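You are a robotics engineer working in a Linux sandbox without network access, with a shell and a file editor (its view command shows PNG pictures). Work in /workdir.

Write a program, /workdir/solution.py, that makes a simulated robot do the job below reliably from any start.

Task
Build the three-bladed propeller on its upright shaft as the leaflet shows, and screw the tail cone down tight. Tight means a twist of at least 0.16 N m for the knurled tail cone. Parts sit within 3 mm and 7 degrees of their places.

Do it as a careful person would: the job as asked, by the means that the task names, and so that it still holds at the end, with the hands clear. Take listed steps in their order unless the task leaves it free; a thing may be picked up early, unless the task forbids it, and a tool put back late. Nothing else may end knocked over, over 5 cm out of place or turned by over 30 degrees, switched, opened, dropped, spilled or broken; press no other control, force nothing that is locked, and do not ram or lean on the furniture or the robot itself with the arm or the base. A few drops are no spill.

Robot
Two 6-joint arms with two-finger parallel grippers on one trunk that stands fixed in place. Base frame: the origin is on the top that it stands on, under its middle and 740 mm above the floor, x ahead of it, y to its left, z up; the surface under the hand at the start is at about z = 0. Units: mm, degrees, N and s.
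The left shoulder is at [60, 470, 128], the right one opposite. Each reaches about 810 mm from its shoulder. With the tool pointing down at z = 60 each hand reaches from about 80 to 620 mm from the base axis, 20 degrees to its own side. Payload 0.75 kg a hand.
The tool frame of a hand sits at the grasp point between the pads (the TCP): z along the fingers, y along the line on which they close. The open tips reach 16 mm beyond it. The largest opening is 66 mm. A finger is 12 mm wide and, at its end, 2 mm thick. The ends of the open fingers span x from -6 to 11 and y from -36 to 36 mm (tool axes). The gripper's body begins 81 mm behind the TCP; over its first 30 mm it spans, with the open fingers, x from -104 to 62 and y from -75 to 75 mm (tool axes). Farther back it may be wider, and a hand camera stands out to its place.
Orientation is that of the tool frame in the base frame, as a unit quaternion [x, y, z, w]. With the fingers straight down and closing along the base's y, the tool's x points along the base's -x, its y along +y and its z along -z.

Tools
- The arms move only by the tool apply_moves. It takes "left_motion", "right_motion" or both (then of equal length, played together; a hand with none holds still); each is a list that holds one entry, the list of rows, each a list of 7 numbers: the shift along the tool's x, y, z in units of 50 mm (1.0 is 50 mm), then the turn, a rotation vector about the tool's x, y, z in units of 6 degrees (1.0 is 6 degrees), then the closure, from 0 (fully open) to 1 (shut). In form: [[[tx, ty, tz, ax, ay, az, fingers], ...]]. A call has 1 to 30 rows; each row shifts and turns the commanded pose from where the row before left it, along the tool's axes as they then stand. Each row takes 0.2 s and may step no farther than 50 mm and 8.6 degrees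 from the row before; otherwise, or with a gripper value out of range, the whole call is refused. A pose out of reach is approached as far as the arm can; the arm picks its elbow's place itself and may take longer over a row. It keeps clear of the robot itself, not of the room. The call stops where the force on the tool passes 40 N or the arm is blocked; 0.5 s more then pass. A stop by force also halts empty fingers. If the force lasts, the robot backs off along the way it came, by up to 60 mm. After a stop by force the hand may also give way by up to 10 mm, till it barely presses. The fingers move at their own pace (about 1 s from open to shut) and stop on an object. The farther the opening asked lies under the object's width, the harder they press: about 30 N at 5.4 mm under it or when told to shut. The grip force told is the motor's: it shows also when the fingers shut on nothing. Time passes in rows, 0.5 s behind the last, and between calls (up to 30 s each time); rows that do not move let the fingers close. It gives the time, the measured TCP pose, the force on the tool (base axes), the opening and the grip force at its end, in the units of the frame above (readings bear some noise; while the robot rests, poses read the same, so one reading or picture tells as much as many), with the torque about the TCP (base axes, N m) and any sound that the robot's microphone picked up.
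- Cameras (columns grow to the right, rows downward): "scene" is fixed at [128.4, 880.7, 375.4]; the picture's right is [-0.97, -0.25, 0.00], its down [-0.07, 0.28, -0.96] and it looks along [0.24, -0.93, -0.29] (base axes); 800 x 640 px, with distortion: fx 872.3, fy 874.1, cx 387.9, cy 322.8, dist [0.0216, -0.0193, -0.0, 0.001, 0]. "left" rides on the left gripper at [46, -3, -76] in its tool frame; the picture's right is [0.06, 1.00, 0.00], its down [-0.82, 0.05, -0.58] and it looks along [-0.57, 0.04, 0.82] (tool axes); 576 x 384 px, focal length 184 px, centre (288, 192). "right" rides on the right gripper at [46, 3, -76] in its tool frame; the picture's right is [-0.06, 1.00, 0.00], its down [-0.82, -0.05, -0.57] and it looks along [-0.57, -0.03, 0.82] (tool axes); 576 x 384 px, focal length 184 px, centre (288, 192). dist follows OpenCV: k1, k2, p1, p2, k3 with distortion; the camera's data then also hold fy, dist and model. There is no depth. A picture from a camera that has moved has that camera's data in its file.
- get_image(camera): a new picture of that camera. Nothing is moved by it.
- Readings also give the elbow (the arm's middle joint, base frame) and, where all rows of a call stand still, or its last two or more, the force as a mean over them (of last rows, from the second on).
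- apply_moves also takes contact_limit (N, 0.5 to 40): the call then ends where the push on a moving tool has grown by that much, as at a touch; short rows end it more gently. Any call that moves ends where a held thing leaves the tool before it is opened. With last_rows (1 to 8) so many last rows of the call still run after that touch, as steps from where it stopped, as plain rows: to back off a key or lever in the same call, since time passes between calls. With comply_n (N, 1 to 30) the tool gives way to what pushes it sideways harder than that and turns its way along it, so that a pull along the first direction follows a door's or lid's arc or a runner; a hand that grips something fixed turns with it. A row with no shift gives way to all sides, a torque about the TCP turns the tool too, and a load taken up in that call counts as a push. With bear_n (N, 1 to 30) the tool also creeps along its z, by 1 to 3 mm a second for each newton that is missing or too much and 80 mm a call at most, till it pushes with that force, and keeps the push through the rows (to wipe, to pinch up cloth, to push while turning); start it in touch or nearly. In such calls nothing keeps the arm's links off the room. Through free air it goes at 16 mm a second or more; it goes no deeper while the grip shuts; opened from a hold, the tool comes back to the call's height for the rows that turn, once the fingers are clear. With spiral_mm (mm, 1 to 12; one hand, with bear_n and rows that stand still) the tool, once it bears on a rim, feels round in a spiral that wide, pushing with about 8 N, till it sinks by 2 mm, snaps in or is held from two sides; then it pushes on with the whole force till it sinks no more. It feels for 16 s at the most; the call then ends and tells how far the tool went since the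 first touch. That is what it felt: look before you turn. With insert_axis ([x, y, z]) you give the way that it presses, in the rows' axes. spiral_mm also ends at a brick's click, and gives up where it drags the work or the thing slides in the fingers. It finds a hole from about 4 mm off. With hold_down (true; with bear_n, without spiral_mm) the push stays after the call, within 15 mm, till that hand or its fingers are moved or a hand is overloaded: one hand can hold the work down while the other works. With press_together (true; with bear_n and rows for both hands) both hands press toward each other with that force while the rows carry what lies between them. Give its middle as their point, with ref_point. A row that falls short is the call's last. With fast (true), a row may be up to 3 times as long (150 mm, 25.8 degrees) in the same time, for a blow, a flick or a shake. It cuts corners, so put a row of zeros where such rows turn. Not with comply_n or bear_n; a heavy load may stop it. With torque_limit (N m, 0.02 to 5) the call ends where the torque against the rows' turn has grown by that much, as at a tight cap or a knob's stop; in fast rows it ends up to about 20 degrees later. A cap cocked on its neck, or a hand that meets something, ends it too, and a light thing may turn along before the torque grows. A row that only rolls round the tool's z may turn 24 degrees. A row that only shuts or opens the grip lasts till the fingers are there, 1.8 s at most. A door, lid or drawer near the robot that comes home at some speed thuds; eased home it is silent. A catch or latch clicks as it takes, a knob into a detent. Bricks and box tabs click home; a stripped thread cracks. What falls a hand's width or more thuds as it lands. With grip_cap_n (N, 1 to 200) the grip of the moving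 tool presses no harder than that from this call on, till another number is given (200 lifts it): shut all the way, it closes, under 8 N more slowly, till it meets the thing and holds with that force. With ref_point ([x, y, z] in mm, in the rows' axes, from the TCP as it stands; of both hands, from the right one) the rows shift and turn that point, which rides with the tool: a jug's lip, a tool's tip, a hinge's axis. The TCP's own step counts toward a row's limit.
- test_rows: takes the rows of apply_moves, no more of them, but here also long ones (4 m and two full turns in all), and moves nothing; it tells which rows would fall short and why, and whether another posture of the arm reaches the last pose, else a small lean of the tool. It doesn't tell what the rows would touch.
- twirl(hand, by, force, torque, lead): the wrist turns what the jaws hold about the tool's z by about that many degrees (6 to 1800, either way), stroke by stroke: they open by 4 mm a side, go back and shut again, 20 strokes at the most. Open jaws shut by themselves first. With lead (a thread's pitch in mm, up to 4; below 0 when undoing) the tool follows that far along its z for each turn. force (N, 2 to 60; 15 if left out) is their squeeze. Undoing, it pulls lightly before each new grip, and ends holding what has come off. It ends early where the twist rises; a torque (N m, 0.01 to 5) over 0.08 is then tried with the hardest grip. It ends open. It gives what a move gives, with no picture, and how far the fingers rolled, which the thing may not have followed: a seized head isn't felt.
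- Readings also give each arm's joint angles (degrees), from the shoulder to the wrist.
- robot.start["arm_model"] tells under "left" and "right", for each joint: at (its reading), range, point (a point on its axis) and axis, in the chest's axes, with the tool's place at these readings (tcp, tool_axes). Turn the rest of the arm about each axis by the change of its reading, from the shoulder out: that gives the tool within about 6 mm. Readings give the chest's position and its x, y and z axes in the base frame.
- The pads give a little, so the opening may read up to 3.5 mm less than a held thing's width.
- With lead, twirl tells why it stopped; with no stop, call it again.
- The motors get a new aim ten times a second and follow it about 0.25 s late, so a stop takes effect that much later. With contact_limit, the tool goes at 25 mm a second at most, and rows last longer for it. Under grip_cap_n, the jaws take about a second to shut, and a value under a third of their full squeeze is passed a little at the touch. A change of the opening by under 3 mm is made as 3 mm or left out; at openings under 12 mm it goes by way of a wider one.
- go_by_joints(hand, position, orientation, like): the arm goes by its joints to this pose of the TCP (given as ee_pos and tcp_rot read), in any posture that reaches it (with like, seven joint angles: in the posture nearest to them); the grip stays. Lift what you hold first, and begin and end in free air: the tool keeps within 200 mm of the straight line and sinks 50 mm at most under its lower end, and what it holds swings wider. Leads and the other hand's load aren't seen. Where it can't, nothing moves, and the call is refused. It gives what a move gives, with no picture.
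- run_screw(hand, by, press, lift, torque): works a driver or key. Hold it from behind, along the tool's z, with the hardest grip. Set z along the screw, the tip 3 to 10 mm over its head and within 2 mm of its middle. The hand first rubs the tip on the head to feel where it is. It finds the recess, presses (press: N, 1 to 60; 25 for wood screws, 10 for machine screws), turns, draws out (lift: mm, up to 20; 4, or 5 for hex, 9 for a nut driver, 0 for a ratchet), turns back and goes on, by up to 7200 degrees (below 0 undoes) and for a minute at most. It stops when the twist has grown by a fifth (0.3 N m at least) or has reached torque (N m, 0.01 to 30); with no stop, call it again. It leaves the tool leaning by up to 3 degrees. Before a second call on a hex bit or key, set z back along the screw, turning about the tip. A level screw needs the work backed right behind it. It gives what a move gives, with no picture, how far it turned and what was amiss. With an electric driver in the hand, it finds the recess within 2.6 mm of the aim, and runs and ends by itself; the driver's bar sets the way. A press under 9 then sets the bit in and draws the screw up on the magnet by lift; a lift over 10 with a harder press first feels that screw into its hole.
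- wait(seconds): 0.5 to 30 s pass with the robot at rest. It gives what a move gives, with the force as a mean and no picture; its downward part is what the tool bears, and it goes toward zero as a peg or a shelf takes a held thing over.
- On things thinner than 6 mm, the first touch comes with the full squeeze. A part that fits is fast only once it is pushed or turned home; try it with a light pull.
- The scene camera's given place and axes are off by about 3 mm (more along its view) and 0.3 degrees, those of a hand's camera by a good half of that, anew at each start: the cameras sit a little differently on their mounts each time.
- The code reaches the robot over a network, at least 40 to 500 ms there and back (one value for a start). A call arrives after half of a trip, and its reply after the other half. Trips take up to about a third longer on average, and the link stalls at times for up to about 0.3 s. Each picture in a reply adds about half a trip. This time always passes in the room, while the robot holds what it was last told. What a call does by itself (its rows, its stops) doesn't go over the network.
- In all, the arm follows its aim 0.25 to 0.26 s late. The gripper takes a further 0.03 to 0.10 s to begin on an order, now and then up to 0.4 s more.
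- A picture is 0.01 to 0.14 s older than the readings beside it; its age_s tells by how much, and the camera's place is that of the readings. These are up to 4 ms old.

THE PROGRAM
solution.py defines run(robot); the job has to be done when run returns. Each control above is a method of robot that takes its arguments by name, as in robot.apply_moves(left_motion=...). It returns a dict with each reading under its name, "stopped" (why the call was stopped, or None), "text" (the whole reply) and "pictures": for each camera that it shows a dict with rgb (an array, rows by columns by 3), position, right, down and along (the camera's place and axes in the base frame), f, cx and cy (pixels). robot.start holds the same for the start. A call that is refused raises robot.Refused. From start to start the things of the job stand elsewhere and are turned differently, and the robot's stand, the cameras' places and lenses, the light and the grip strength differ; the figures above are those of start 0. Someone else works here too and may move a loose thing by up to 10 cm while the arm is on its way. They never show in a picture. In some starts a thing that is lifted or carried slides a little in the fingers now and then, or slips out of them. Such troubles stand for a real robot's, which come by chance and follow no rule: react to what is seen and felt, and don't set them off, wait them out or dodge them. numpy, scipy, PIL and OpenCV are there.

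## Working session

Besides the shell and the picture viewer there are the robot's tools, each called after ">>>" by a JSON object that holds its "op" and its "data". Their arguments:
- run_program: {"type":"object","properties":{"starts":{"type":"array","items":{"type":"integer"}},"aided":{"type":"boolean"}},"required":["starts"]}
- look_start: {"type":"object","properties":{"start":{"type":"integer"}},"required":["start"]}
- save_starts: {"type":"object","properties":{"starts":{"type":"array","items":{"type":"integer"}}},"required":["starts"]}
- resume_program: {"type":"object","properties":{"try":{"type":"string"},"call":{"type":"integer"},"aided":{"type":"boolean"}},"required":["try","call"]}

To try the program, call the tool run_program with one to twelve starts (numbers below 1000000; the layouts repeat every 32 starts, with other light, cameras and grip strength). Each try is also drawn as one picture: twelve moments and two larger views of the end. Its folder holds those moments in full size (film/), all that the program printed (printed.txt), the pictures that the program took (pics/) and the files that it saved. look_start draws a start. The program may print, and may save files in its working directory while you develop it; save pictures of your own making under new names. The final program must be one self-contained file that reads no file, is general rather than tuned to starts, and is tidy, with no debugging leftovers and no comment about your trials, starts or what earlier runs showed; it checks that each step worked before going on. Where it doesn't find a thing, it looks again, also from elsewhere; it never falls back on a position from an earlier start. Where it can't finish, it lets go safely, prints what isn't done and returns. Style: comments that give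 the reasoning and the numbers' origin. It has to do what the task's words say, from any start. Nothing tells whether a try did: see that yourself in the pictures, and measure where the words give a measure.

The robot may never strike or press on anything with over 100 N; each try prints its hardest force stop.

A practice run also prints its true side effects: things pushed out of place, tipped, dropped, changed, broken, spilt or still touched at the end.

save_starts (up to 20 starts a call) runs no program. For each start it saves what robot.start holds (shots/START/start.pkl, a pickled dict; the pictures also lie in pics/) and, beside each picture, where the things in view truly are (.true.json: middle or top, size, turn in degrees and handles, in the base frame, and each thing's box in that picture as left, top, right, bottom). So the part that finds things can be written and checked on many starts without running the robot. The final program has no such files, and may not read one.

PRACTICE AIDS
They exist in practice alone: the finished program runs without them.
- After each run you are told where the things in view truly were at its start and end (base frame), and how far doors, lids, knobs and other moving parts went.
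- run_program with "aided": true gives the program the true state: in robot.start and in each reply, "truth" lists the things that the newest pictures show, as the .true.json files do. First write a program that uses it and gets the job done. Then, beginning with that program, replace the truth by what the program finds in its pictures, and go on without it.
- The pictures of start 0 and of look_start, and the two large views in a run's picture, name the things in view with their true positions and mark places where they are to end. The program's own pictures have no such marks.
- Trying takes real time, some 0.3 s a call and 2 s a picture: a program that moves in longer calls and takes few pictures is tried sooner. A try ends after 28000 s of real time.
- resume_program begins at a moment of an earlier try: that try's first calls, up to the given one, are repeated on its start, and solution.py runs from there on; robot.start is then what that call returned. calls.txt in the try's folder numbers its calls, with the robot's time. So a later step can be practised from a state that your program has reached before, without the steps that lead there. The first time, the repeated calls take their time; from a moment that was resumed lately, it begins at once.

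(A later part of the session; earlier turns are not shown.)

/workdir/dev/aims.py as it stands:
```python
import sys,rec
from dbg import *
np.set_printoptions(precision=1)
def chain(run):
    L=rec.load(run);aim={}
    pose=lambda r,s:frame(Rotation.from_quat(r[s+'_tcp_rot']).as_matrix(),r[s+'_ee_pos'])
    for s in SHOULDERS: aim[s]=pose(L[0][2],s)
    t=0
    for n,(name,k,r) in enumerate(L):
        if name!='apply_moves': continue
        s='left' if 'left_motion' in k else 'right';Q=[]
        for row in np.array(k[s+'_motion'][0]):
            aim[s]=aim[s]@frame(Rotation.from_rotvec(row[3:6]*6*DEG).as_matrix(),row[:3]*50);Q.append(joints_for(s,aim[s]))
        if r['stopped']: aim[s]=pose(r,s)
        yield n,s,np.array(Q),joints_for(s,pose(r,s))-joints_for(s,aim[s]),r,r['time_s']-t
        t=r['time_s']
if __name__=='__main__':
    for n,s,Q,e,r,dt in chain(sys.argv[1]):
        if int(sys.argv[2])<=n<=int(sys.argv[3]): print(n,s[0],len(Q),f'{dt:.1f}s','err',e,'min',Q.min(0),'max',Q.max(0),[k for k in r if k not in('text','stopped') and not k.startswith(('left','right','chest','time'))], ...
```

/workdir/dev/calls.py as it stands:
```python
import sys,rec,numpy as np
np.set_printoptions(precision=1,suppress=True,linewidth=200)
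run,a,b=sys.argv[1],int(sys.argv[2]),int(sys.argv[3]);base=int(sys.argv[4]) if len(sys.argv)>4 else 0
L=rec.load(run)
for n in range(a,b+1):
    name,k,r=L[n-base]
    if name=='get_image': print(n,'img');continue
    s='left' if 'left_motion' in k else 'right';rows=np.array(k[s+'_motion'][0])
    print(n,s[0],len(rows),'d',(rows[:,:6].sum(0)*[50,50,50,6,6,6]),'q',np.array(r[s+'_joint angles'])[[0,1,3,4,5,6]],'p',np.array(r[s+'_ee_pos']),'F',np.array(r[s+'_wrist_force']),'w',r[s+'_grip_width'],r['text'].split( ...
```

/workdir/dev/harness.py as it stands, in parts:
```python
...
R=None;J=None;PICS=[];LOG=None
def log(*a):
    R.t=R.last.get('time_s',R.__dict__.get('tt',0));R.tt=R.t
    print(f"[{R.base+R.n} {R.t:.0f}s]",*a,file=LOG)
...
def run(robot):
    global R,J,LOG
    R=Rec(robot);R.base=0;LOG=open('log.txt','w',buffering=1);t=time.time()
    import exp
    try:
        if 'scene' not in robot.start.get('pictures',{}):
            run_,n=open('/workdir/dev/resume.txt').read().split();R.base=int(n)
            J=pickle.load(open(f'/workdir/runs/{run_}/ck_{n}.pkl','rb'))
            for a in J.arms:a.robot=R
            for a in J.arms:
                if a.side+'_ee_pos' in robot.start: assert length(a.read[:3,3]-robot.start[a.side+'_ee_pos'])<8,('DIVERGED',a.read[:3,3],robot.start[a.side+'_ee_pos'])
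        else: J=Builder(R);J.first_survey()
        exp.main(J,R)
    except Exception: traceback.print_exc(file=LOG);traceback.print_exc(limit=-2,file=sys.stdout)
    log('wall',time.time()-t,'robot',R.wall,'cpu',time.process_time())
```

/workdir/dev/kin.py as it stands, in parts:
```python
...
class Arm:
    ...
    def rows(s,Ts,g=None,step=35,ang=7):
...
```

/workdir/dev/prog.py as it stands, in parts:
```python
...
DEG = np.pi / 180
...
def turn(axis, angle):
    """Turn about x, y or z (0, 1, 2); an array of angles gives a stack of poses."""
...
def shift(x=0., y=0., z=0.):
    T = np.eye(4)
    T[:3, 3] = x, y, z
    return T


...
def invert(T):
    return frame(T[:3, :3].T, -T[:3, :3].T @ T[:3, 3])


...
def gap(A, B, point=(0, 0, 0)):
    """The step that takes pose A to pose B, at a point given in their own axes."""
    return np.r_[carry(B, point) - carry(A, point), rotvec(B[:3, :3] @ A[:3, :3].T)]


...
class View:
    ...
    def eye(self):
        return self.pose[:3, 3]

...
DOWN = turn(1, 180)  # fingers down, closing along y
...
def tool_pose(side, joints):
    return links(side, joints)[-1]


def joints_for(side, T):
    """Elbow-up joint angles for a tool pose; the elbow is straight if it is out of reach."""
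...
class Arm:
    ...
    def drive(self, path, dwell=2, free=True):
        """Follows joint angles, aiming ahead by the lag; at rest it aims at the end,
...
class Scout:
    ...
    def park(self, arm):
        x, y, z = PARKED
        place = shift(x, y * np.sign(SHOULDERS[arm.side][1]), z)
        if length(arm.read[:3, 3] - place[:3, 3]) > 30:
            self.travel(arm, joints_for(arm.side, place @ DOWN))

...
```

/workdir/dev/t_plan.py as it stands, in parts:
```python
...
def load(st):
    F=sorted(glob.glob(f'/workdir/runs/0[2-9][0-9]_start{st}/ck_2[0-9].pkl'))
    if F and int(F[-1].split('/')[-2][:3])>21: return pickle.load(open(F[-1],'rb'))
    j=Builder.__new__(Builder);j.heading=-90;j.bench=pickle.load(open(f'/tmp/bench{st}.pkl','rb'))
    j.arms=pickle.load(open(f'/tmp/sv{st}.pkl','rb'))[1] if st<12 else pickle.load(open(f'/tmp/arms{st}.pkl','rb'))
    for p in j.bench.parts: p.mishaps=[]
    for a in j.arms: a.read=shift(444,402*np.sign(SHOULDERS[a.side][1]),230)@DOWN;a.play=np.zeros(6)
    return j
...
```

```bash
cd /workdir && grep -n -E "PLAN|TROUBLE|locate|RECOVER|stock" runs/024_start28/log.txt | cut -c1-170 | head -70
```

```text
1:[26 0s] stock board [327.  92.] leaflet [ -0.01 524.49]
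11:[26 0s] === PLAN bearing left cost 8.4 at [262. 388.  14.] lean 52 grip 50
12:[29 0s] locate left False play [0. 0. 0. 0. 0. 0.]
13:[31 0s] locate left False play [0. 0. 0. 0. 0. 0.]
15:[34 0s] locate left False play [0. 0. 0. 0. 0. 0.]
16:[37 0s] locate left False play [0. 0. 0. 0. 0. 0.]
41:[68 119s] === PLAN washer left cost 0.3 at [277. 297.  20.] lean 0 grip 0
66:[106 177s] === PLAN dowelled half left cost 2.1 at [456.  44.  12.] lean 11 grip 10
96:[159 257s] === PLAN vane left cost 2.5 at [350. -50.  31.] lean 17 grip 20
122:[203 320s] === PLAN vane right cost 2.8 at [ 435. -121.   22.] lean 27 grip 30
149:[239 372s] === PLAN vane left cost 3.4 at [176. -24.   9.] lean 11 grip 17
186:[297 472s] === PLAN toothed half left cost 0.3 at [367. 307.  12.] lean 0 grip 0
237:[380 602s] locate left True play [-0.77  1.03  0.06  0.02 -0.04 -0.01]
242:[380 602s] === PLAN cone left cost 18.5 at [451. 183.  31.] lean 5 grip 110
250:[405 667s] === PLAN cone right cost 13.3 at [209. -23.  20.] lean 56 grip 50
258:[429 725s] === PLAN cone left cost 0.8 at [191. -34.   0.] lean 0 grip 0
259:[432 725s] locate left False play [0. 0. 0. 0. 0. 0.]
260:[434 725s] locate left False play [0. 0. 0. 0. 0. 0.]
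261:[436 725s] locate left False play [0. 0. 0. 0. 0. 0.]
263:[439 725s] locate left False play [0. 0. 0. 0. 0. 0.]
264:[442 725s] locate left False play [0. 0. 0. 0. 0. 0.]
266:[445 750s] locate left False play [0. 0. 0. 0. 0. 0.]
270:[448 750s] locate left False play [0. 0. 0. 0. 0. 0.]
272:[451 750s] locate left False play [0. 0. 0. 0. 0. 0.]
275:[454 750s] locate left False play [0. 0. 0. 0. 0. 0.]
282:[459 771s] locate left False play [0. 0. 0. 0. 0. 0.]
286:[463 774s] locate left False play [0. 0. 0. 0. 0. 0.]
287:[463 774s] TROUBLE the cone is not on the shaft
288:[463 774s] RECOVER cone 0
290:[469 774s] locate left False play [0. 0. 0. 0. 0. 0.]
291:[471 774s] locate left False play [0. 0. 0. 0. 0. 0.]
292:[473 774s] locate left False play [0. 0. 0. 0. 0. 0.]
296:[475 774s] locate left False play [0. 0. 0. 0. 0. 0.]
297:[477 774s] locate left False play [0. 0. 0. 0. 0. 0.]
298:[479 774s] locate left False play [0. 0. 0. 0. 0. 0.]
299:[481 774s] locate left False play [0. 0. 0. 0. 0. 0.]
300:[483 774s] locate left False play [0. 0. 0. 0. 0. 0.]
301:[485 774s] locate left False play [0. 0. 0. 0. 0. 0.]
302:[488 774s] locate right False play [0. 0. 0. 0. 0. 0.]
303:[490 774s] locate right False play [0. 0. 0. 0. 0. 0.]
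304:[492 774s] locate right False play [0. 0. 0. 0. 0. 0.]
305:[494 774s] locate right False play [0. 0. 0. 0. 0. 0.]
306:[496 774s] locate right False play [0. 0. 0. 0. 0. 0.]
307:[498 774s] locate right False play [0. 0. 0. 0. 0. 0.]
308:[498 774s] stock board [327.  92.] leaflet [ -0.01 524.49]
311:[498 774s] === PLAN cone left cost 10.8 at [218. 414.  16.] lean 37 grip 60
312:[501 774s] locate left False play [0. 0. 0. 0. 0. 0.]
313:[503 774s] locate left False play [0. 0. 0. 0. 0. 0.]
314:[505 774s] locate left False play [0. 0. 0. 0. 0. 0.]
315:[507 774s] locate left False play [0. 0. 0. 0. 0. 0.]
316:[507 774s] TROUBLE the cone is not where it was
317:[507 774s] RECOVER cone 1
319:[512 774s] locate left False play [0. 0. 0. 0. 0. 0.]
320:[514 774s] locate left False play [0. 0. 0. 0. 0. 0.]
321:[516 774s] locate left False play [0. 0. 0. 0. 0. 0.]
325:[518 774s] locate left False play [0. 0. 0. 0. 0. 0.]
326:[520 774s] locate left False play [0. 0. 0. 0. 0. 0.]
327:[522 774s] locate left False play [0. 0. 0. 0. 0. 0.]
328:[524 774s] locate left False play [0. 0. 0. 0. 0. 0.]
329:[526 774s] locate left False play [0. 0. 0. 0. 0. 0.]
330:[528 774s] locate left False play [0. 0. 0. 0. 0. 0.]
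331:[531 774s] locate right False play [0. 0. 0. 0. 0. 0.]
332:[533 774s] locate right False play [0. 0. 0. 0. 0. 0.]
333:[535 774s] locate right False play [0. 0. 0. 0. 0. 0.]
334:[537 774s] locate right False play [0. 0. 0. 0. 0. 0.]
335:[539 774s] locate right False play [0. 0. 0. 0. 0. 0.]
336:[541 774s] locate right False play [0. 0. 0. 0. 0. 0.]
337:[541 774s] stock board [327.  92.] leaflet [ -0.01 524.49]
340:[541 774s] === PLAN cone left cost 12.8 at [276. 442.  19.] lean 49 grip 60
341:[544 774s] locate left False play [0. 0. 0. 0. 0. 0.]
```

```bash
cd /workdir && grep -n -E "PLAN vane" -A12 runs/024_start25/log.txt | cut -c1-170 | sed -n 1,110p; grep -h "grip.*->" runs/024_start*/log.txt | awk '{print $NF}' | tr '\n' ' ' | cut -c1-1200
```

```text
97:[168 275s] === PLAN vane right cost 0.4 at [ 422. -315.   22.] lean 13 grip 0
98-[172 275s] sight vane 1.14 [ 422.7 -314.    22. ] tilt 18.3 xhead 137.2 zhead -159
99-[179 311s] grip right 0 -> 7.7 33.4
100-[181 311s] gauge 0.67 [ 3.5 -0.  14.4] [0. 0. 0.]
101-[181 311s] picked True lean 16 grip 10
102-[181 311s] start_on
103-[184 311s] gauge 0.72 [ 3.3  0.  14.6] [ 0.1  0.6 -0.1]
104-[188 311s] gauge 0.71 [ 3.3  0.1 14.5] [ 0.2  0.5 -0.1]
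105-[188 311s] hub 0.3 -> -90.0
106-[188 311s] miss [ 0.6  0.7 16.9 -1.  -0.2 -0.2]
107-[191 311s] gauge 0.70 [ 3.3 -0.  14.6] [0.3 0.6 0. ]
108-[191 311s] hub 0.3 -> -89.7
109-[191 311s] miss [-0.3  0.7 15.8 -0.8 -0.1 -0.3]
--
125:[206 337s] === PLAN vane right cost 8.5 at [ 195. -353.   18.] lean 32 grip 33
126-[209 363s] travel right [ 7.46 -0.03 -3.4   1.25 -1.93  6.94]
127-[210 363s] sight vane 1.17 [ 194.  -353.    16.8] tilt 45.6 xhead 140.7 zhead -139
128-[212 368s] travel right [ 2.39 -4.38 -3.82 -2.19  3.84  5.87]
129-[220 374s] settle False [ -9.6   9.7 -43.9   0.7   1.9  -0.5]
130-[227 379s] settle False [ -9.1   9.9 -43.5   0.5   1.8  -0.4]
131-[234 384s] settle False [ -8.8  10.  -43.1   0.6   1.6  -0.3]
132-[235 386s] grip right 0 -> 0.0 25.7
133-[235 386s] TROUBLE the fingers missed the vane
134-[235 386s] RECOVER vane 0
135-[235 386s] CHECKPOINT 235 recover
136-[245 386s] hub 0.3 -> -89.7
137-[245 386s] on_stack vane 0.18 [-0.9  0.3 -0.6  1.2 -1.4  2. ]
--
147:[270 386s] === PLAN vane right cost 11.4 at [ 194. -353.   18.] lean 32 grip 33
148-[274 462s] travel right [ 8.94 -0.74 -3.69  0.05 -2.27  9.7 ]
149-[275 462s] sight vane 1.17 [ 194.1 -353.1   16.5] tilt 45.4 xhead 140.6 zhead -139
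150-[277 466s] travel right [ 2.89 -5.38 -3.69 -2.49  3.66  7.18]
151-[285 472s] settle False [ -9.7   9.6 -44.5   1.    1.7   0. ]
152-[292 478s] settle False [ -9.1   9.9 -44.    1.    1.6   0.1]
153-[299 483s] settle False [ -8.5   9.6 -43.4   1.    1.4   0.2]
154-[300 484s] grip right 0 -> 0.0 25.6
155-[300 484s] TROUBLE the fingers missed the vane
156-[300 484s] RECOVER vane 1
157-[300 484s] CHECKPOINT 300 recover
158-[310 484s] hub 0.3 -> -89.4
159-[310 484s] on_stack vane 0.19 [-1.3  0.3 -0.2  2.3 -1.2  2.5]
--
169:[335 484s] === PLAN vane right cost 11.9 at [ 194. -353.   18.] lean 33 grip 33
170-[339 560s] travel right [10.12 -0.   -4.21  0.07 -2.51 10.05]
171-[340 560s] sight vane 1.15 [ 194.1 -353.    17.1] tilt 45.4 xhead 140.7 zhead -139
172-[342 565s] travel right [ 2.27 -3.99 -4.07 -2.26  4.04  5.94]
173-[350 571s] settle False [ -9.8  10.4 -44.    0.7   1.5  -0.3]
174-[357 576s] settle False [ -9.3  10.4 -43.5   0.9   1.5  -0.1]
175-[364 581s] settle False [ -9.2  10.4 -43.3   1.    1.4  -0.1]
176-[365 582s] grip right 0 -> 0.0 25.3
177-[365 582s] TROUBLE the fingers missed the vane
178-[365 582s] RECOVER vane 2
179-[365 582s] CHECKPOINT 365 recover
180-[375 582s] hub 0.3 -> -89.1
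181-[375 582s] on_stack vane 0.19 [-1.4  0.2 -0.6  1.1 -0.3  1.5]
--
191:[400 582s] === PLAN vane right cost 14.0 at [ 194. -353.   18.] lean 32 grip 33
192-[404 653s] travel right [ 8.75 -0.46 -3.83  0.02 -1.64  8.92]
193-[405 653s] sight vane 1.16 [ 194.  -353.1   16.7] tilt 45.5 xhead 140.6 zhead -139
194-[407 657s] travel right [ 3.5  -4.97 -4.01 -2.86  4.    7.75]
195-[415 663s] settle False [ -8.    8.9 -44.1   1.3   1.2  -0.5]
196-[422 668s] settle False [ -7.5   8.7 -43.7   1.3   1.1  -0.4]
197-[429 673s] settle False [ -7.1   8.7 -43.5   1.4   1.   -0.3]
198-[430 674s] grip right 0 -> 0.0 22.4
199-[430 674s] TROUBLE the fingers missed the vane
200-[430 674s] RECOVER vane 3
201-[430 674s] CHECKPOINT 430 recover
202-[440 674s] hub 0.2 -> -88.9
203-[440 674s] on_stack vane 0.19 [-2.2 -0.8  7.5  3.6  0.1  4.1]
--
213:[465 674s] === PLAN vane right cost 16.5 at [ 194. -354.   17.] lean 33 grip 33
214-[469 751s] travel right [ 9.92 -0.66 -4.23  0.29 -2.18 10.4 ]
215-[470 751s] sight vane 1.16 [ 194.  -353.1   16.8] tilt 45.6 xhead 140.7 zhead -139
216-[472 755s] travel right [ 3.19 -4.93 -3.77 -2.25  3.57  7.25]
217-[480 761s] settle False [ -9.2   8.3 -44.1   0.8   1.6   0. ]
218-[487 766s] settle False [ -8.4   8.6 -43.9   0.8   1.5   0.1]
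219-[494 771s] settle False [ -8.3   8.6 -43.5   0.8   1.5   0.2]
220-[495 772s] grip right 0 -> 0.0 26.2
221-[495 772s] TROUBLE the fingers missed the vane
222-[495 772s] RECOVER vane 4
223-[495 772s] CHECKPOINT 495 recover
224-[505 772s] hub 0.1 -> -88.8
225-[505 772s] on_stack vane 0.18 [-1.2  0.1 -0.4 -1.4 -0.6  1.9]
--
235:[530 772s] === PLAN vane right cost 19.0 at [ 194. -353.   18.] lean 32 grip 33
236-[534 851s] travel right [ 9.09 -0.11 -3.64  0.3  -2.26  9.04]
237-[535 851s] sight vane 1.18 [ 194.1 -353.1   16.7] tilt 45.5 xhead 140.8 zhead -139
238-[537 855s] travel right [ 3.79 -4.92 -3.95 -3.07  3.57  7.74]
239-[545 862s] settle False [ -8.6   9.4 -43.8   1.4   1.4  -0.7]
240-[552 867s] settle False [ -7.8   9.6 -42.7   1.4   1.2  -0.6]
241-[559 872s] settle False [ -7.3   9.5 -42.3   1.4   1.2  -0.6]
242-[560 873s] grip right 0 -> 0.0 23.1
243-[560 873s] TROUBLE the fingers missed the vane
244-[564 880s] wall 1554.9427309036255 robot 1294.2065153121948 cpu 200.547554773
27.2 26.7 26.4 27.0 27.2 27.6 26.8 27.2 27.1 27.0 27.2 26.9 27.2 26.9 26.9 26.7 27.7 27.1 26.4 26.7 26.5 22.2 22.4 21.8 21.9 22.0 22.4 21.9 22.0 21.8 21.5 21.8 21.9 21.6 22.0 21.6 22.0 22.0 21.7 21.8 22.3 32.9 32.6 32.5 33.4 25.7 25.6 25.3 22.4 26.2 23.1 22.0 22.1 21.7 22.4 22.4 22.2 22.5 21.4 21.7 22.2 21.7 22.1 22.3 21.6 22.2 22.3 21.9 22.1 22.8 33.0 32.7 33.0 32.7 33.0 33.0 32.9 33.0 33.1 33.4 32.7 33.4 32.9 32.9 33.1 32.6 32.5 32.4 32.9 32.7 32.7 26.1 25.9 26.1 26.0 25.7 25.4 26.4 25.7 25.3 25.7 24.9 31.8 31.9 32.2 31.3 32.0 32.1 32.4 32.0 31.8 31.4 31.9 32.5 32.4 31.5 31.8 32.0 31.7 32.2 31.7 32.5 31.7 31.4 31.3 30.8 30.8 30.8 30.9 30.9 30.8 31.4 31.0 30.8 30.9 31.3 31.0 30.7 30.7 31.2 31.3 31.5 30.7 
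```

```bash
cd /workdir/dev && python3 calls.py 024_start25 206 222 | cut -c1-260; python3 - <<'E'
import pickle,numpy as np
s=pickle.load(open('/workdir/shots/25/start.pkl','rb'))
for k,j in enumerate(s['arm_model']['right']['joints'] if 'joints' in s['arm_model']['right'] else s['arm_model']['right']): print(j)
print(s['arm_model']['right'].keys() if isinstance(s['arm_model']['right'],dict) else '')
E
python3 aims.py 024_start25 206 215 | cut -c1-220
```

```text
206 img
207 r 12 d [ -35.1 -249.6   -6.5  -29.2   10.8  -11.8] q [ 18.6 -30.9 145.2  34.7  59.4  17.4] p [ 223.1 -312.1  121.7] F [ 0.1 -1.6  2.6] w 65.5 
208 img
209 r 7 d [ 13.7 -99.8   8.6   0.3   1.    0. ] q [ -1.8 -33.1 155.5  34.8  63.1  -4.8] p [ 200.5 -372.6   79.4] F [11.2  2.7 -1.7] w 65.5 
210 img
211 r 3 d [0. 0. 0. 0. 0. 0.] q [ -1.8 -33.3 155.6  34.6  63.2  -4.7] p [ 199.5 -373.5   78.5] F [ 9.3 -0.7 -3. ] w 28.4 
212 r 5 d [ 10.1 -25.   26.8  -0.6   2.3   1.3] q [ -3.1 -32.3 157.4  35.6  62.1  -7.9] p [ 194.7 -374.3   69.6] F [-1.8  0.9  8.5] w 28.4 
213 img
214 r 13 d [  5.9 -16.6  41.4  -0.6   1.7   1.2] q [ -3.2 -32.2 157.5  35.7  62.1  -8. ] p [ 194.4 -374.3   69.2] F [-1.6  0.9  7.6] w 28.4 
215 r 13 d [  5.6 -16.3  42.6  -0.6   1.6   1.2] q [ -3.2 -32.2 157.5  35.7  62.1  -8. ] p [ 194.2 -374.3   69.2] F [-1.4  1.1  7.5] w 28.4 
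216 r 5 d [ 11.  -21.1  35.5   0.2  -0.7   1.1] q [ -3.2 -32.2 157.6  35.7  62.1  -8. ] p [ 194.1 -374.3   69.1] F [-1.9  0.5  6.5] w 28.4 
217 r 5 d [ 10.9 -21.1  35.4   0.1  -0.7   1.1] q [ -3.2 -32.2 157.6  35.7  62.1  -8. ] p [ 194.  -374.3   68.9] F [-2.7  0.7  7.2] w 28.4 
218 r 5 d [ 10.8 -20.9  35.3   0.1  -0.7   1.1] q [ -3.2 -32.2 157.6  35.7  62.   -8. ] p [ 193.9 -374.3   68.8] F [-2.3  1.1  5.8] w 28.4 
219 r 5 d [ 10.7 -20.9  35.2   0.1  -0.7   1.1] q [ -3.2 -32.2 157.7  35.7  62.   -8. ] p [ 193.8 -374.3   68.7] F [-2.9  0.8  5.6] w 28.4 
220 r 5 d [ 10.6 -20.8  35.2   0.1  -0.7   1.1] q [ -3.2 -32.2 157.7  35.7  62.   -8. ] p [ 193.6 -374.4   68.5] F [-2.7  0.5  5.9] w 28.4 
221 img
222 r 13 d [  4.8 -15.5  42.1  -0.6   1.6   1. ] q [ -3.2 -32.2 157.7  35.7  62.   -8. ] p [ 193.5 -374.4   68.4] F [-2.7  0.8  5. ] w 28.4 
at
range
point
axis
slides
tcp
tool_axes
dict_keys(['at', 'range', 'point', 'axis', 'slides', 'tcp', 'tool_axes'])
207 r 12 12.6s err [-0.1 -0.7  0.   0.3  0.  -0. ] min [ 18.5 -31.6  84.4   2.3  59.2  17.2] max [ 58.4  12.9 145.5  34.7  81.4  80.6] ['pictures'] 
209 r 7 1.6s err [ 7.5 -0.4 -3.3  1.2 -1.9  7. ] min [ -9.3 -34.2 148.4  33.3  60.6 -11.9] max [ 12.6 -32.4 159.1  34.2  65.1  11.1] ['pictures'] 
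211 r 3 3.6s err [ 7.2 -0.5 -3.1  1.1 -1.8  7. ] min [ -9.2 -32.8 158.8  33.6  64.9 -11.7] max [ -9.2 -32.8 158.8  33.6  64.9 -11.7] ['pictures'] 
212 r 5 1.0s err [10.7 -6.2 -6.8 -0.   2.9 13.5] min [-13.9 -29.  161.9  34.7  58.9 -21.5] max [-11.7 -25.5 164.5  35.8  61.9 -16.7] ['pictures'] 
214 r 13 1.0s err [  8.3 -20.7 -11.9 -11.1  16.9  27.2] min [-13.3 -24.4 165.2  36.8  44.8 -35.5] max [-11.3 -10.7 169.6  47.1  57.5 -22.5] ['pictures'] 
215 r 13 0.8s err [  4.6 -43.3 -14.4 -40.5  28.4  59.4] min [-10.9  -8.5 169.9  49.3  33.6 -68.4] max [ -7.6  12.1 172.   77.3  43.3 -37.9] ['pictures'] 
```

```bash
cd /workdir && cat dev/rec.py && python3 - <<'E'
import pickle
s=pickle.load(open('/workdir/shots/25/start.pkl','rb'))
m=s['arm_model']['right']
for k,v in m.items(): print(k,v)
E
cp dev/exp.py dev/exp_build.py
sed -i "s/else: J=Builder(R);J.first_survey()/else: J=Builder(R);getattr(exp,'RAW',0) or J.first_survey()/" dev/harness.py
cat > dev/exp.py <<'E'
from harness import *
RAW=1
def main(j,R):
    arm=j.arms[1];rng=np.random.default_rng(0);out=[]
    j.park(j.arms[0])
    arm.drive(np.linspace(arm.joints,joints_for('right',shift(300,-330,200)@DOWN),12)[1:])
    t0=time.time()
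    while len(out)<12:
        r=rng.uniform(100,300);a=rng.uniform(-10,95)*DEG
        T=shift(60+r*np.cos(a),-470+r*np.sin(a),rng.uniform(15,70))@turn(2,rng.uniform(0,360))@turn(1,rng.uniform(0,55))@turn(2,rng.uniform(0,360))@DOWN
        q=joints_for('right',T)
        if not(24<q[2]<172 and 15<q[4]<122 and abs(q[3])<110 and abs(q[5])<169): continue
        path=tool_pose('right',np.linspace(arm.joints,q,9)[1:]);rows=[];A=arm.aim
        for P in path:
            g=gap(np.eye(4),invert(A)@P);A=P;rows.append([*map(float,g[:3]/50),*map(float,g[3:]/6),0.])
        rep=R.test_rows(right_motion=[rows]);out.append((q,rep))
        log(q.round(),T[:3,3].round(),rep)
    log(time.time()-t0)
E
```

```text
import pickle,cv2,numpy as np,time
def pack(r):
    r=dict(r)
    if 'pictures' in r: r['pictures']={k:{**p,'rgb':cv2.imencode('.png',p['rgb'])[1]} for k,p in r['pictures'].items()}
    return r
def unpack(r):
    r=dict(r)
    if 'pictures' in r: r['pictures']={k:{**p,'rgb':cv2.imdecode(p['rgb'],1)} for k,p in r['pictures'].items()}
    return r
class Rec:
    def __init__(s,robot):
        s.robot=robot;s.start=robot.start;s.Refused=robot.Refused;s.f=open('rec.pkl','wb');s.n=0;s.last=robot.start;s.wall=0;pickle.dump(('start',{},pack(robot.start)),s.f)
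    def __getattr__(s,name):
        def call(**kw):
            t=time.time();r=getattr(s.robot,name)(**kw);s.wall+=time.time()-t;s.n+=1;s.last=r;pickle.dump((name,kw,pack(r)),s.f);s.f.flush();return r
        return call
def load(run):
    f=open(f'/workdir/runs/{run}/rec.pkl','rb');L=[]
    while True:
        try: L.append(pickle.load(f))
        except EOFError: return L
class End(BaseException): pass
class Replay:
    """feeds recorded replies; moves are matched loosely, pictures in order"""
    class Refused(Exception): pass
    def __init__(s,run,n=0): s.L=load(run);s.start=unpack(s.L[0][2]);s.n=n;s.last=s.start;s.wall=0
    def __getattr__(s,name):
        def call(**kw):
            if s.n+1>=len(s.L): raise End()
            if name=='get_image':
                while s.L[s.n+1][0]!=name:
                    s.n+=1
                    if s.n+1>=len(s.L): raise End()
            elif s.L[s.n+1][0]=='get_image':
                return [r for k,_,r in s.L[:s.n+1] if k!='get_image'][-1]
            s.n+=1;s.last=unpack(s.L[s.n][2]);return s.last
        return call
at [51.91, 17.12, 0.0, 66.13, -0.11, 97.36, 51.89]
range [[-175.0, 175.0], [-104.0, 70.0], [0.0, 0.0], [2.0, 178.0], [-175.0, 175.0], [-105.0, 126.0], [-175.0, 175.0]]
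point [[60.0, -470.0, -48.0], [60.0, -470.0, 0.0], [60.0, -470.0, 0.0], [149.6, -355.7, 269.2], [272.1, -199.4, 292.7], [333.4, -121.2, 304.4], [332.9, -122.2, 199.7]]
axis [[0.0, 0.0, 1.0], [-0.787, 0.6169, 0.0], [0.0, 0.0, 0.0], [-0.787, 0.6169, 0.0], [0.6127, 0.7816, 0.1174], [-0.7869, 0.6171, -0.0019], [-0.0051, -0.0095, -0.9999]]
slides [False, False, False, False, False, False, False]
tcp [332.5, -123.1, 104.7]
tool_axes [[-1.0, 0.0006, 0.0043], [0.0006, 1.0, -0.0095], [-0.0043, -0.0095, -0.9999]]
```

>>> {"op": "run_program", "data": {"starts": [25], "aided": true}}

```text
start 25: the program ran to its end; ended at 8 s after 14 calls; force stops 0; side effects: none; picture: runs/025_start25/film.png
truly, at the start (base frame, mm): flanged stern bearing middle [300.0, 210.0, 20.0], turned 112.0 degrees; red thrust washer middle [220.0, 130.0, 22.0], turned -90.0 degrees; dowelled hub half middle [371.0, -10.0, 23.0], turned 84.0 degrees; propeller vane middle [162.0, -337.0, 12.0], turned 141.0 degrees; propeller vane middle [274.0, -192.0, 18.0], turned 168.0 degrees; propeller vane middle [391.0, -296.0, 18.0], turned 137.0 degrees; toothed hub half middle [349.0, 135.0, 22.0], turned -92.0 degrees; knurled tail cone middle [450.0, 122.0, 14.0], turned 19.0 degrees; blue shaft block middle [270.0, -75.0, 64.0], turned -90.0 degrees; propeller board middle [295.0, -75.0, 18.0], turned -90.0 degrees; propeller leaflet middle [565.0, -74.0, 133.0], turned -89.0 degrees; yellow duster middle [278.0, 406.0, 13.0], its own corners [[166.0, 330.0, 1.0], [383.0, 336.0, 1.0], [379.0, 491.0, 1.0], [178.0, 490.0, 1.0]], 40% lying open
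truly, at the end (base frame, mm): flanged stern bearing middle [300.0, 210.0, 20.0], turned 112.0 degrees; red thrust washer middle [220.0, 130.0, 22.0], turned -90.0 degrees; dowelled hub half middle [371.0, -10.0, 23.0], turned 84.0 degrees; propeller vane middle [162.0, -337.0, 12.0], turned 141.0 degrees; propeller vane middle [274.0, -192.0, 18.0], turned 168.0 degrees; propeller vane middle [391.0, -296.0, 18.0], turned 137.0 degrees; toothed hub half middle [349.0, 135.0, 22.0], turned -92.0 degrees; knurled tail cone middle [450.0, 122.0, 14.0], turned 19.0 degrees; yellow duster middle [278.0, 406.0, 13.0], its own corners [[166.0, 330.0, 1.0], [383.0, 336.0, 1.0], [379.0, 491.0, 1.0], [178.0, 490.0, 1.0]], 40% lying open; blue shaft block middle [270.0, -75.0, 64.0], turned -90.0 degrees; propeller board middle [295.0, -75.0, 18.0], turned -90.0 degrees; red tape gun middle [294.0, 679.0, 29.0], turned 10.0 degrees; propeller leaflet middle [565.0, -74.0, 133.0], turned -89.0 degrees
```

```bash
cd /workdir && cut -c1-900 runs/025_start25/log.txt
```

```text
[3 0s] [ 14.  22. 117.   5.  86.  36.] [ 276. -398.   17.] {'stopped': None, 'text': 'every row is in reach', 'every row is in reach': '', 'truth': [{'name': 'flanged stern bearing', 'centre': [300.0, 210.0, 20.0], 'size': [32.0, 32.0, 28.0], 'yaw': 112.0, 'tilt': 29, 'foot_top_z': [-2.0, 42.0]}, {'name': 'red thrust washer', 'centre': [220.0, 130.0, 22.0], 'size': [32.0, 32.0, 4.0], 'yaw': -90.0, 'tilt': 0, 'foot_top_z': [20.0, 24.0]}, {'name': 'dowelled hub half', 'centre': [371.0, -10.0, 23.0], 'size': [52.0, 52.0, 22.0], 'yaw': 84.0, 'tilt': 0, 'foot_top_z': [12.0, 34.0]}, {'name': 'propeller vane', 'centre': [162.0, -337.0, 12.0], 'size': [76.0, 46.0, 24.0], 'yaw': 141.0, 'tilt': 46, 'foot_top_z':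 [-19.0, 43.0]}, {'name': 'propeller vane', 'centre': [274.0, -192.0, 18.0], 'size': [76.0, 46.0, 24.0], 'yaw': 168.0, 'tilt': 19, 'foot_top_z': [-5.0, 41.0]}, {'name': 'propeller vane', 'c
[4 0s] [ 34.   4. 139.  39.  71.  32.] [ 148. -267.   45.] {'stopped': None, 'text': 'every row is in reach', 'every row is in reach': '', 'truth': [{'name': 'flanged stern bearing', 'centre': [300.0, 210.0, 20.0], 'size': [32.0, 32.0, 28.0], 'yaw': 112.0, 'tilt': 29, 'foot_top_z': [-2.0, 42.0]}, {'name': 'red thrust washer', 'centre': [220.0, 130.0, 22.0], 'size': [32.0, 32.0, 4.0], 'yaw': -90.0, 'tilt': 0, 'foot_top_z': [20.0, 24.0]}, {'name': 'dowelled hub half', 'centre': [371.0, -10.0, 23.0], 'size': [52.0, 52.0, 22.0], 'yaw': 84.0, 'tilt': 0, 'foot_top_z': [12.0, 34.0]}, {'name': 'propeller vane', 'centre': [162.0, -337.0, 12.0], 'size': [76.0, 46.0, 24.0], 'yaw': 141.0, 'tilt': 46, 'foot_top_z': [-19.0, 43.0]}, {'name': 'propeller vane', 'centre': [274.0, -192.0, 18.0], 'size': [76.0, 46.0, 24.0], 'yaw': 168.0, 'tilt': 19, 'foot_top_z': [-5.0, 41.0]}, {'name': 'propeller vane', 'c
[5 0s] [ 17.  16. 119. -33.  83. 134.] [ 330. -501.   55.] {'stopped': None, 'text': 'every row is in reach', 'every row is in reach': '', 'truth': [{'name': 'flanged stern bearing', 'centre': [300.0, 210.0, 20.0], 'size': [32.0, 32.0, 28.0], 'yaw': 112.0, 'tilt': 29, 'foot_top_z': [-2.0, 42.0]}, {'name': 'red thrust washer', 'centre': [220.0, 130.0, 22.0], 'size': [32.0, 32.0, 4.0], 'yaw': -90.0, 'tilt': 0, 'foot_top_z': [20.0, 24.0]}, {'name': 'dowelled hub half', 'centre': [371.0, -10.0, 23.0], 'size': [52.0, 52.0, 22.0], 'yaw': 84.0, 'tilt': 0, 'foot_top_z': [12.0, 34.0]}, {'name': 'propeller vane', 'centre': [162.0, -337.0, 12.0], 'size': [76.0, 46.0, 24.0], 'yaw': 141.0, 'tilt': 46, 'foot_top_z':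 [-19.0, 43.0]}, {'name': 'propeller vane', 'centre': [274.0, -192.0, 18.0], 'size': [76.0, 46.0, 24.0], 'yaw': 168.0, 'tilt': 19, 'foot_top_z': [-5.0, 41.0]}, {'name': 'propeller vane', 'c
[6 0s] [ 39.   8. 136.  -4.  73. 123.] [ 192. -380.   17.] {'stopped': None, 'text': 'every row is in reach', 'every row is in reach': '', 'truth': [{'name': 'flanged stern bearing', 'centre': [300.0, 210.0, 20.0], 'size': [32.0, 32.0, 28.0], 'yaw': 112.0, 'tilt': 29, 'foot_top_z': [-2.0, 42.0]}, {'name': 'red thrust washer', 'centre': [220.0, 130.0, 22.0], 'size': [32.0, 32.0, 4.0], 'yaw': -90.0, 'tilt': 0, 'foot_top_z': [20.0, 24.0]}, {'name': 'dowelled hub half', 'centre': [371.0, -10.0, 23.0], 'size': [52.0, 52.0, 22.0], 'yaw': 84.0, 'tilt': 0, 'foot_top_z': [12.0, 34.0]}, {'name': 'propeller vane', 'centre': [162.0, -337.0, 12.0], 'size': [76.0, 46.0, 24.0], 'yaw': 141.0, 'tilt': 46, 'foot_top_z': [-19.0, 43.0]}, {'name': 'propeller vane', 'centre': [274.0, -192.0, 18.0], 'size': [76.0, 46.0, 24.0], 'yaw': 168.0, 'tilt': 19, 'foot_top_z': [-5.0, 41.0]}, {'name': 'propeller vane', 'c
[7 0s] [ 17.   7. 122.  15.  86. 144.] [ 253. -357.   70.] {'stopped': None, 'text': 'every row is in reach', 'every row is in reach': '', 'truth': [{'name': 'flanged stern bearing', 'centre': [300.0, 210.0, 20.0], 'size': [32.0, 32.0, 28.0], 'yaw': 112.0, 'tilt': 29, 'foot_top_z': [-2.0, 42.0]}, {'name': 'red thrust washer', 'centre': [220.0, 130.0, 22.0], 'size': [32.0, 32.0, 4.0], 'yaw': -90.0, 'tilt': 0, 'foot_top_z': [20.0, 24.0]}, {'name': 'dowelled hub half', 'centre': [371.0, -10.0, 23.0], 'size': [52.0, 52.0, 22.0], 'yaw': 84.0, 'tilt': 0, 'foot_top_z': [12.0, 34.0]}, {'name': 'propeller vane', 'centre': [162.0, -337.0, 12.0], 'size': [76.0, 46.0, 24.0], 'yaw': 141.0, 'tilt': 46, 'foot_top_z':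 [-19.0, 43.0]}, {'name': 'propeller vane', 'centre': [274.0, -192.0, 18.0], 'size': [76.0, 46.0, 24.0], 'yaw': 168.0, 'tilt': 19, 'foot_top_z': [-5.0, 41.0]}, {'name': 'propeller vane', 'c
[8 0s] [  8. -10. 152.  48.  38. -42.] [ 264. -348.   22.] {'stopped': None, 'text': 'every row is in reach', 'every row is in reach': '', 'truth': [{'name': 'flanged stern bearing', 'centre': [300.0, 210.0, 20.0], 'size': [32.0, 32.0, 28.0], 'yaw': 112.0, 'tilt': 29, 'foot_top_z': [-2.0, 42.0]}, {'name': 'red thrust washer', 'centre': [220.0, 130.0, 22.0], 'size': [32.0, 32.0, 4.0], 'yaw': -90.0, 'tilt': 0, 'foot_top_z': [20.0, 24.0]}, {'name': 'dowelled hub half', 'centre': [371.0, -10.0, 23.0], 'size': [52.0, 52.0, 22.0], 'yaw': 84.0, 'tilt': 0, 'foot_top_z': [12.0, 34.0]}, {'name': 'propeller vane', 'centre': [162.0, -337.0, 12.0], 'size': [76.0, 46.0, 24.0], 'yaw': 141.0, 'tilt': 46, 'foot_top_z': [-19.0, 43.0]}, {'name': 'propeller vane', 'centre': [274.0, -192.0, 18.0], 'size': [76.0, 46.0, 24.0], 'yaw': 168.0, 'tilt': 19, 'foot_top_z': [-5.0, 41.0]}, {'name': 'propeller vane', 'c
[9 0s] [  99.   -2.  132.  -15.   78. -139.] [  83. -274.   66.] {'stopped': None, 'text': 'every row is in reach', 'every row is in reach': '', 'truth': [{'name': 'flanged stern bearing', 'centre': [300.0, 210.0, 20.0], 'size': [32.0, 32.0, 28.0], 'yaw': 112.0, 'tilt': 29, 'foot_top_z': [-2.0, 42.0]}, {'name': 'red thrust washer', 'centre': [220.0, 130.0, 22.0], 'size': [32.0, 32.0, 4.0], 'yaw': -90.0, 'tilt': 0, 'foot_top_z': [20.0, 24.0]}, {'name': 'dowelled hub half', 'centre': [371.0, -10.0, 23.0], 'size': [52.0, 52.0, 22.0], 'yaw': 84.0, 'tilt': 0, 'foot_top_z': [12.0, 34.0]}, {'name': 'propeller vane', 'centre': [162.0, -337.0, 12.0], 'size': [76.0, 46.0, 24.0], 'yaw': 141.0, 'tilt': 46, 'foot_top_z':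 [-19.0, 43.0]}, {'name': 'propeller vane', 'centre': [274.0, -192.0, 18.0], 'size': [76.0, 46.0, 24.0], 'yaw': 168.0, 'tilt': 19, 'foot_top_z': [-5.0, 41.0]}, {'name': 'propeller van
[10 0s] [ 82.   3. 138.  -3.  87. -24.] [  85. -356.   58.] {'stopped': None, 'text': "right hand would fall short: row 8 (row 8: the arm would meet the robot's body; short by 17.0 mm and 8.0 degrees; no clear posture reaches the last pose from here)", 'right hand would fall short': "row 8 (row 8: the arm would meet the robot's body; short by 17.0 mm and 8.0 degrees; no clear posture reaches the last pose from here)", 'truth': [{'name': 'flanged stern bearing', 'centre': [300.0, 210.0, 20.0], 'size': [32.0, 32.0, 28.0], 'yaw': 112.0, 'tilt': 29, 'foot_top_z': [-2.0, 42.0]}, {'name': 'red thrust washer', 'centre': [220.0, 130.0, 22.0], 'size': [32.0, 32.0, 4.0], 'yaw': -90.0, 'tilt': 0, 'foot_top_z': [20.0, 24.0]}, {'name': 'dowelled hub half', 'centre': [371.0, -10.0, 23.0], 'size': [52.0, 52.0, 22.0], 'yaw': 84.0, 'tilt': 0, 'foot_top_z': [12.0, 34.0]}, {'name': 'propeller vane', 'centr
[11 0s] [ -8. -20. 151.  14.  55.  38.] [ 226. -453.   40.] {'stopped': None, 'text': 'every row is in reach', 'every row is in reach': '', 'truth': [{'name': 'flanged stern bearing', 'centre': [300.0, 210.0, 20.0], 'size': [32.0, 32.0, 28.0], 'yaw': 112.0, 'tilt': 29, 'foot_top_z': [-2.0, 42.0]}, {'name': 'red thrust washer', 'centre': [220.0, 130.0, 22.0], 'size': [32.0, 32.0, 4.0], 'yaw': -90.0, 'tilt': 0, 'foot_top_z': [20.0, 24.0]}, {'name': 'dowelled hub half', 'centre': [371.0, -10.0, 23.0], 'size': [52.0, 52.0, 22.0], 'yaw': 84.0, 'tilt': 0, 'foot_top_z': [12.0, 34.0]}, {'name': 'propeller vane', 'centre': [162.0, -337.0, 12.0], 'size': [76.0, 46.0, 24.0], 'yaw': 141.0, 'tilt': 46, 'foot_top_z': [-19.0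, 43.0]}, {'name': 'propeller vane', 'centre': [274.0, -192.0, 18.0], 'size': [76.0, 46.0, 24.0], 'yaw': 168.0, 'tilt': 19, 'foot_top_z': [-5.0, 41.0]}, {'name': 'propeller vane', '
[12 0s] [  3. -28. 162.  14.  31. -99.] [ 238. -436.   20.] {'stopped': None, 'text': "right hand would fall short: row 8 (row 8: the arm would meet the robot's body; short by 16.0 mm and 6.0 degrees; no clear posture reaches the last pose from here; it does with the tool turned by [-11.0, 11.0, -1.0] degrees about the base axes)", 'right hand would fall short': "row 8 (row 8: the arm would meet the robot's body; short by 16.0 mm and 6.0 degrees; no clear posture reaches the last pose from here; it does with the tool turned by [-11.0, 11.0, -1.0] degrees about the base axes)", 'truth': [{'name': 'flanged stern bearing', 'centre': [300.0, 210.0, 20.0], 'size': [32.0, 32.0, 28.0], 'yaw': 112.0, 'tilt': 29, 'foot_top_z': [-2.0, 42.0]}, {'name': 'red thrust washer', 'centre': [220.0, 130.0, 22.0], 'size': [32.0, 32.0, 4.0], 'yaw': -90.0, 'tilt': 0, 'foot_top_z': [20.0, 24.0]}, {'name': 'dowe
[13 0s] [ 66.  -4. 145.  17.  71.  45.] [  63. -330.   35.] {'stopped': None, 'text': "right hand would fall short: row 8 (row 8: the arm would meet the robot's body; short by 10.0 mm and 1.0 degrees; no clear posture reaches the last pose from here)", 'right hand would fall short': "row 8 (row 8: the arm would meet the robot's body; short by 10.0 mm and 1.0 degrees; no clear posture reaches the last pose from here)", 'truth': [{'name': 'flanged stern bearing', 'centre': [300.0, 210.0, 20.0], 'size': [32.0, 32.0, 28.0], 'yaw': 112.0, 'tilt': 29, 'foot_top_z': [-2.0, 42.0]}, {'name': 'red thrust washer', 'centre': [220.0, 130.0, 22.0], 'size': [32.0, 32.0, 4.0], 'yaw': -90.0, 'tilt': 0, 'foot_top_z': [20.0, 24.0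]}, {'name': 'dowelled hub half', 'centre': [371.0, -10.0, 23.0], 'size': [52.0, 52.0, 22.0], 'yaw': 84.0, 'tilt': 0, 'foot_top_z': [12.0, 34.0]}, {'name': 'propeller vane', 'centr
[14 0s] [113.  -1. 138. -22.  71. -26.] [  59. -282.   42.] {'stopped': None, 'text': 'every row is in reach', 'every row is in reach': '', 'truth': [{'name': 'flanged stern bearing', 'centre': [300.0, 210.0, 20.0], 'size': [32.0, 32.0, 28.0], 'yaw': 112.0, 'tilt': 29, 'foot_top_z': [-2.0, 42.0]}, {'name': 'red thrust washer', 'centre': [220.0, 130.0, 22.0], 'size': [32.0, 32.0, 4.0], 'yaw': -90.0, 'tilt': 0, 'foot_top_z': [20.0, 24.0]}, {'name': 'dowelled hub half', 'centre': [371.0, -10.0, 23.0], 'size': [52.0, 52.0, 22.0], 'yaw': 84.0, 'tilt': 0, 'foot_top_z': [12.0, 34.0]}, {'name': 'propeller vane', 'centre': [162.0, -337.0, 12.0], 'size': [76.0, 46.0, 24.0], 'yaw': 141.0, 'tilt': 46, 'foot_top_z': [-19.0, 43.0]}, {'name': 'propeller vane', 'centre': [274.0, -192.0, 18.0], 'size': [76.0, 46.0, 24.0], 'yaw': 168.0, 'tilt': 19, 'foot_top_z': [-5.0, 41.0]}, {'name': 'propeller vane', '
[14 0s] 3.3561742305755615
[14 0s] wall 11.33866548538208 robot 11.306827306747437 cpu 0.65992629
```

```bash
cd /workdir && cat > dev/exp.py <<'E'
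from harness import *
RAW=1
def main(j,R):
    arm=j.arms[1];rng=np.random.default_rng(int(os.getcwd().split('start')[-1]));out=[]
    j.park(j.arms[0])
    arm.drive(np.linspace(arm.joints,joints_for('right',shift(320,-250,200)@DOWN),12)[1:])
    t0=time.time()
    while time.time()-t0<330:
        if rng.random()<.5:
            r=rng.uniform(110,280);a=rng.uniform(10,85)*DEG;p=(60+r*np.cos(a),-470+r*np.sin(a))
        else:
            r=rng.uniform(90,300);a=rng.uniform(-80,50)*DEG;p=(r*np.cos(a),r*np.sin(a))
        T=shift(*p,rng.uniform(15,70) if rng.random()<.7 else rng.uniform(70,200))@turn(2,rng.uniform(0,360))@turn(1,rng.uniform(0,60))@turn(2,rng.uniform(0,360))@DOWN
        q=joints_for('right',T)
        if not(24<q[2]<168 and 15<q[4]<122 and abs(q[3])<110 and abs(q[5])<169 and q[1]<65): continue
        path=tool_pose('right',np.linspace(arm.joints,q,9)[1:]);rows=[];A=arm.aim
        for P in path:
            g=gap(np.eye(4),invert(A)@P);A=P;rows.append([*map(float,g[:3]/50),*map(float,g[3:]/6),0.])
        rep=R.robot.test_rows(right_motion=[rows]);out.append((q,rep['text']))
    pickle.dump(out,open('reach.pkl','wb'))
    log(len(out))
E
```

```text
(no output)
```

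>>> {"op": "run_program", "data": {"starts": [25,3,6], "aided": true}}

```text
start 25: the program ran to its end; ended at 208 s after 2027 calls; force stops 0; side effects: none; picture: runs/026_start25/film.png
truly, at the start (base frame, mm): flanged stern bearing middle [300.0, 210.0, 20.0], turned 112.0 degrees; red thrust washer middle [220.0, 130.0, 22.0], turned -90.0 degrees; dowelled hub half middle [371.0, -10.0, 23.0], turned 84.0 degrees; propeller vane middle [162.0, -337.0, 12.0], turned 141.0 degrees; propeller vane middle [274.0, -192.0, 18.0], turned 168.0 degrees; propeller vane middle [391.0, -296.0, 18.0], turned 137.0 degrees; toothed hub half middle [349.0, 135.0, 22.0], turned -92.0 degrees; knurled tail cone middle [450.0, 122.0, 14.0], turned 19.0 degrees; blue shaft block middle [270.0, -75.0, 64.0], turned -90.0 degrees; propeller board middle [295.0, -75.0, 18.0], turned -90.0 degrees; propeller leaflet middle [565.0, -74.0, 133.0], turned -89.0 degrees; yellow duster middle [278.0, 406.0, 13.0], its own corners [[166.0, 330.0, 1.0], [383.0, 336.0, 1.0], [379.0, 491.0, 1.0], [178.0, 490.0, 1.0]], 40% lying open
truly, at the end (base frame, mm): flanged stern bearing middle [300.0, 210.0, 20.0], turned 112.0 degrees; red thrust washer middle [220.0, 130.0, 22.0], turned -90.0 degrees; dowelled hub half middle [371.0, -10.0, 23.0], turned 84.0 degrees; propeller vane middle [162.0, -337.0, 12.0], turned 141.0 degrees; propeller vane middle [274.0, -192.0, 18.0], turned 168.0 degrees; propeller vane middle [391.0, -296.0, 18.0], turned 137.0 degrees; toothed hub half middle [349.0, 135.0, 22.0], turned -92.0 degrees; knurled tail cone middle [450.0, 122.0, 14.0], turned 19.0 degrees; blue shaft block middle [270.0, -75.0, 64.0], turned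 -90.0 degrees; propeller board middle [295.0, -75.0, 18.0], turned -90.0 degrees; yellow duster middle [278.0, 406.0, 13.0], its own corners [[166.0, 330.0, 1.0], [383.0, 336.0, 1.0], [379.0, 491.0, 1.0], [178.0, 490.0, 1.0]], 40% lying open; propeller leaflet middle [565.0, -74.0, 133.0], turned -89.0 degrees; red tape gun middle [294.0, 679.0, 29.0], turned 10.0 degrees

start 3: the program ran to its end; ended at 270 s after 1597 calls; force stops 0; side effects: none; picture: runs/026_start3/film.png
truly, at the start (base frame, mm): flanged stern bearing middle [326.0, -78.0, 26.0], turned -89.0 degrees; red thrust washer middle [270.0, 230.0, 22.0], turned -90.0 degrees; dowelled hub half middle [360.0, 155.0, 29.0], turned -90.0 degrees; propeller vane middle [207.0, -173.0, 13.0], turned 167.0 degrees; propeller vane middle [308.0, -195.0, 18.0], turned 115.0 degrees; propeller vane middle [473.0, -35.0, 13.0], turned 29.0 degrees; toothed hub half middle [432.0, 214.0, 22.0], turned 178.0 degrees; knurled tail cone middle [434.0, 87.0, 26.0], turned -134.0 degrees; blue shaft block middle [320.0, 25.0, 64.0], turned -90.0 degrees; propeller board middle [345.0, 25.0, 18.0], turned -90.0 degrees; propeller leaflet middle [629.0, 37.0, 133.0], turned -91.0 degrees; yellow duster middle [328.0, 506.0, 13.0], its own corners [[216.0, 430.0, 1.0], [433.0, 436.0, 1.0], [429.0, 591.0, 1.0], [228.0, 590.0, 1.0]], 40% lying open
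truly, at the end (base frame, mm): flanged stern bearing middle [326.0, -78.0, 26.0], turned -89.0 degrees; red thrust washer middle [270.0, 230.0, 22.0], turned -90.0 degrees; dowelled hub half middle [360.0, 155.0, 29.0], turned -90.0 degrees; propeller vane middle [207.0, -173.0, 13.0], turned 167.0 degrees; propeller vane middle [308.0, -195.0, 18.0], turned 115.0 degrees; propeller vane middle [473.0, -35.0, 13.0], turned 29.0 degrees; toothed hub half middle [432.0, 214.0, 22.0], turned 178.0 degrees; knurled tail cone middle [434.0, 87.0, 26.0], turned -134.0 degrees; yellow duster middle [328.0, 506.0, 13.0], its own corners [[216.0, 430.0, 1.0], [433.0, 436.0, 1.0], [429.0, 591.0, 1.0], [228.0, 590.0, 1.0]], 40% lying open; blue shaft block middle [320.0, 25.0, 64.0], turned -90.0 degrees; propeller board middle [345.0, 25.0, 18.0], turned -90.0 degrees; propeller leaflet middle [629.0, 37.0, 133.0], turned -91.0 degrees

start 6: the program ran to its end; ended at 313 s after 1288 calls; force stops 0; side effects: none; picture: runs/026_start6/film.png
truly, at the start (base frame, mm): flanged stern bearing middle [297.0, 342.0, 26.0], turned 5.0 degrees; red thrust washer middle [270.0, 280.0, 22.0], turned -90.0 degrees; dowelled hub half middle [464.0, 301.0, 23.0], turned -101.0 degrees; propeller vane middle [195.0, -86.0, 9.0], turned 64.0 degrees; propeller vane middle [336.0, -152.0, 18.0], turned -106.0 degrees; propeller vane middle [452.0, -118.0, 18.0], turned 72.0 degrees; toothed hub half middle [484.0, 30.0, 18.0], turned -2.0 degrees; knurled tail cone middle [418.0, 156.0, 26.0], turned -79.0 degrees; blue shaft block middle [320.0, 75.0, 64.0], turned -90.0 degrees; propeller board middle [345.0, 75.0, 18.0], turned -90.0 degrees; yellow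 duster middle [328.0, 556.0, 13.0], its own corners [[216.0, 480.0, 1.0], [433.0, 486.0, 1.0], [429.0, 641.0, 1.0], [228.0, 640.0, 1.0]], 40% lying open; propeller leaflet middle [628.0, 94.0, 133.0], turned -91.0 degrees
truly, at the end (base frame, mm): flanged stern bearing middle [297.0, 342.0, 26.0], turned 5.0 degrees; red thrust washer middle [270.0, 280.0, 22.0], turned -90.0 degrees; dowelled hub half middle [464.0, 301.0, 23.0], turned -101.0 degrees; propeller vane middle [195.0, -86.0, 9.0], turned 64.0 degrees; propeller vane middle [336.0, -152.0, 18.0], turned -106.0 degrees; propeller vane middle [452.0, -118.0, 18.0], turned 72.0 degrees; toothed hub half middle [484.0, 30.0, 18.0], turned -2.0 degrees; knurled tail cone middle [418.0, 156.0, 26.0], turned -79.0 degrees; yellow duster middle [328.0, 556.0, 13.0], its own corners [[216.0, 480.0, 1.0], [433.0, 486.0, 1.0], [429.0, 641.0, 1.0], [228.0, 640.0, 1.0]], 40% lying open; blue shaft block middle [320.0, 75.0, 64.0], turned -90.0 degrees; propeller board middle [345.0, 75.0, 18.0], turned -90.0 degrees; propeller leaflet middle [628.0, 94.0, 133.0], turned -91.0 degrees
```

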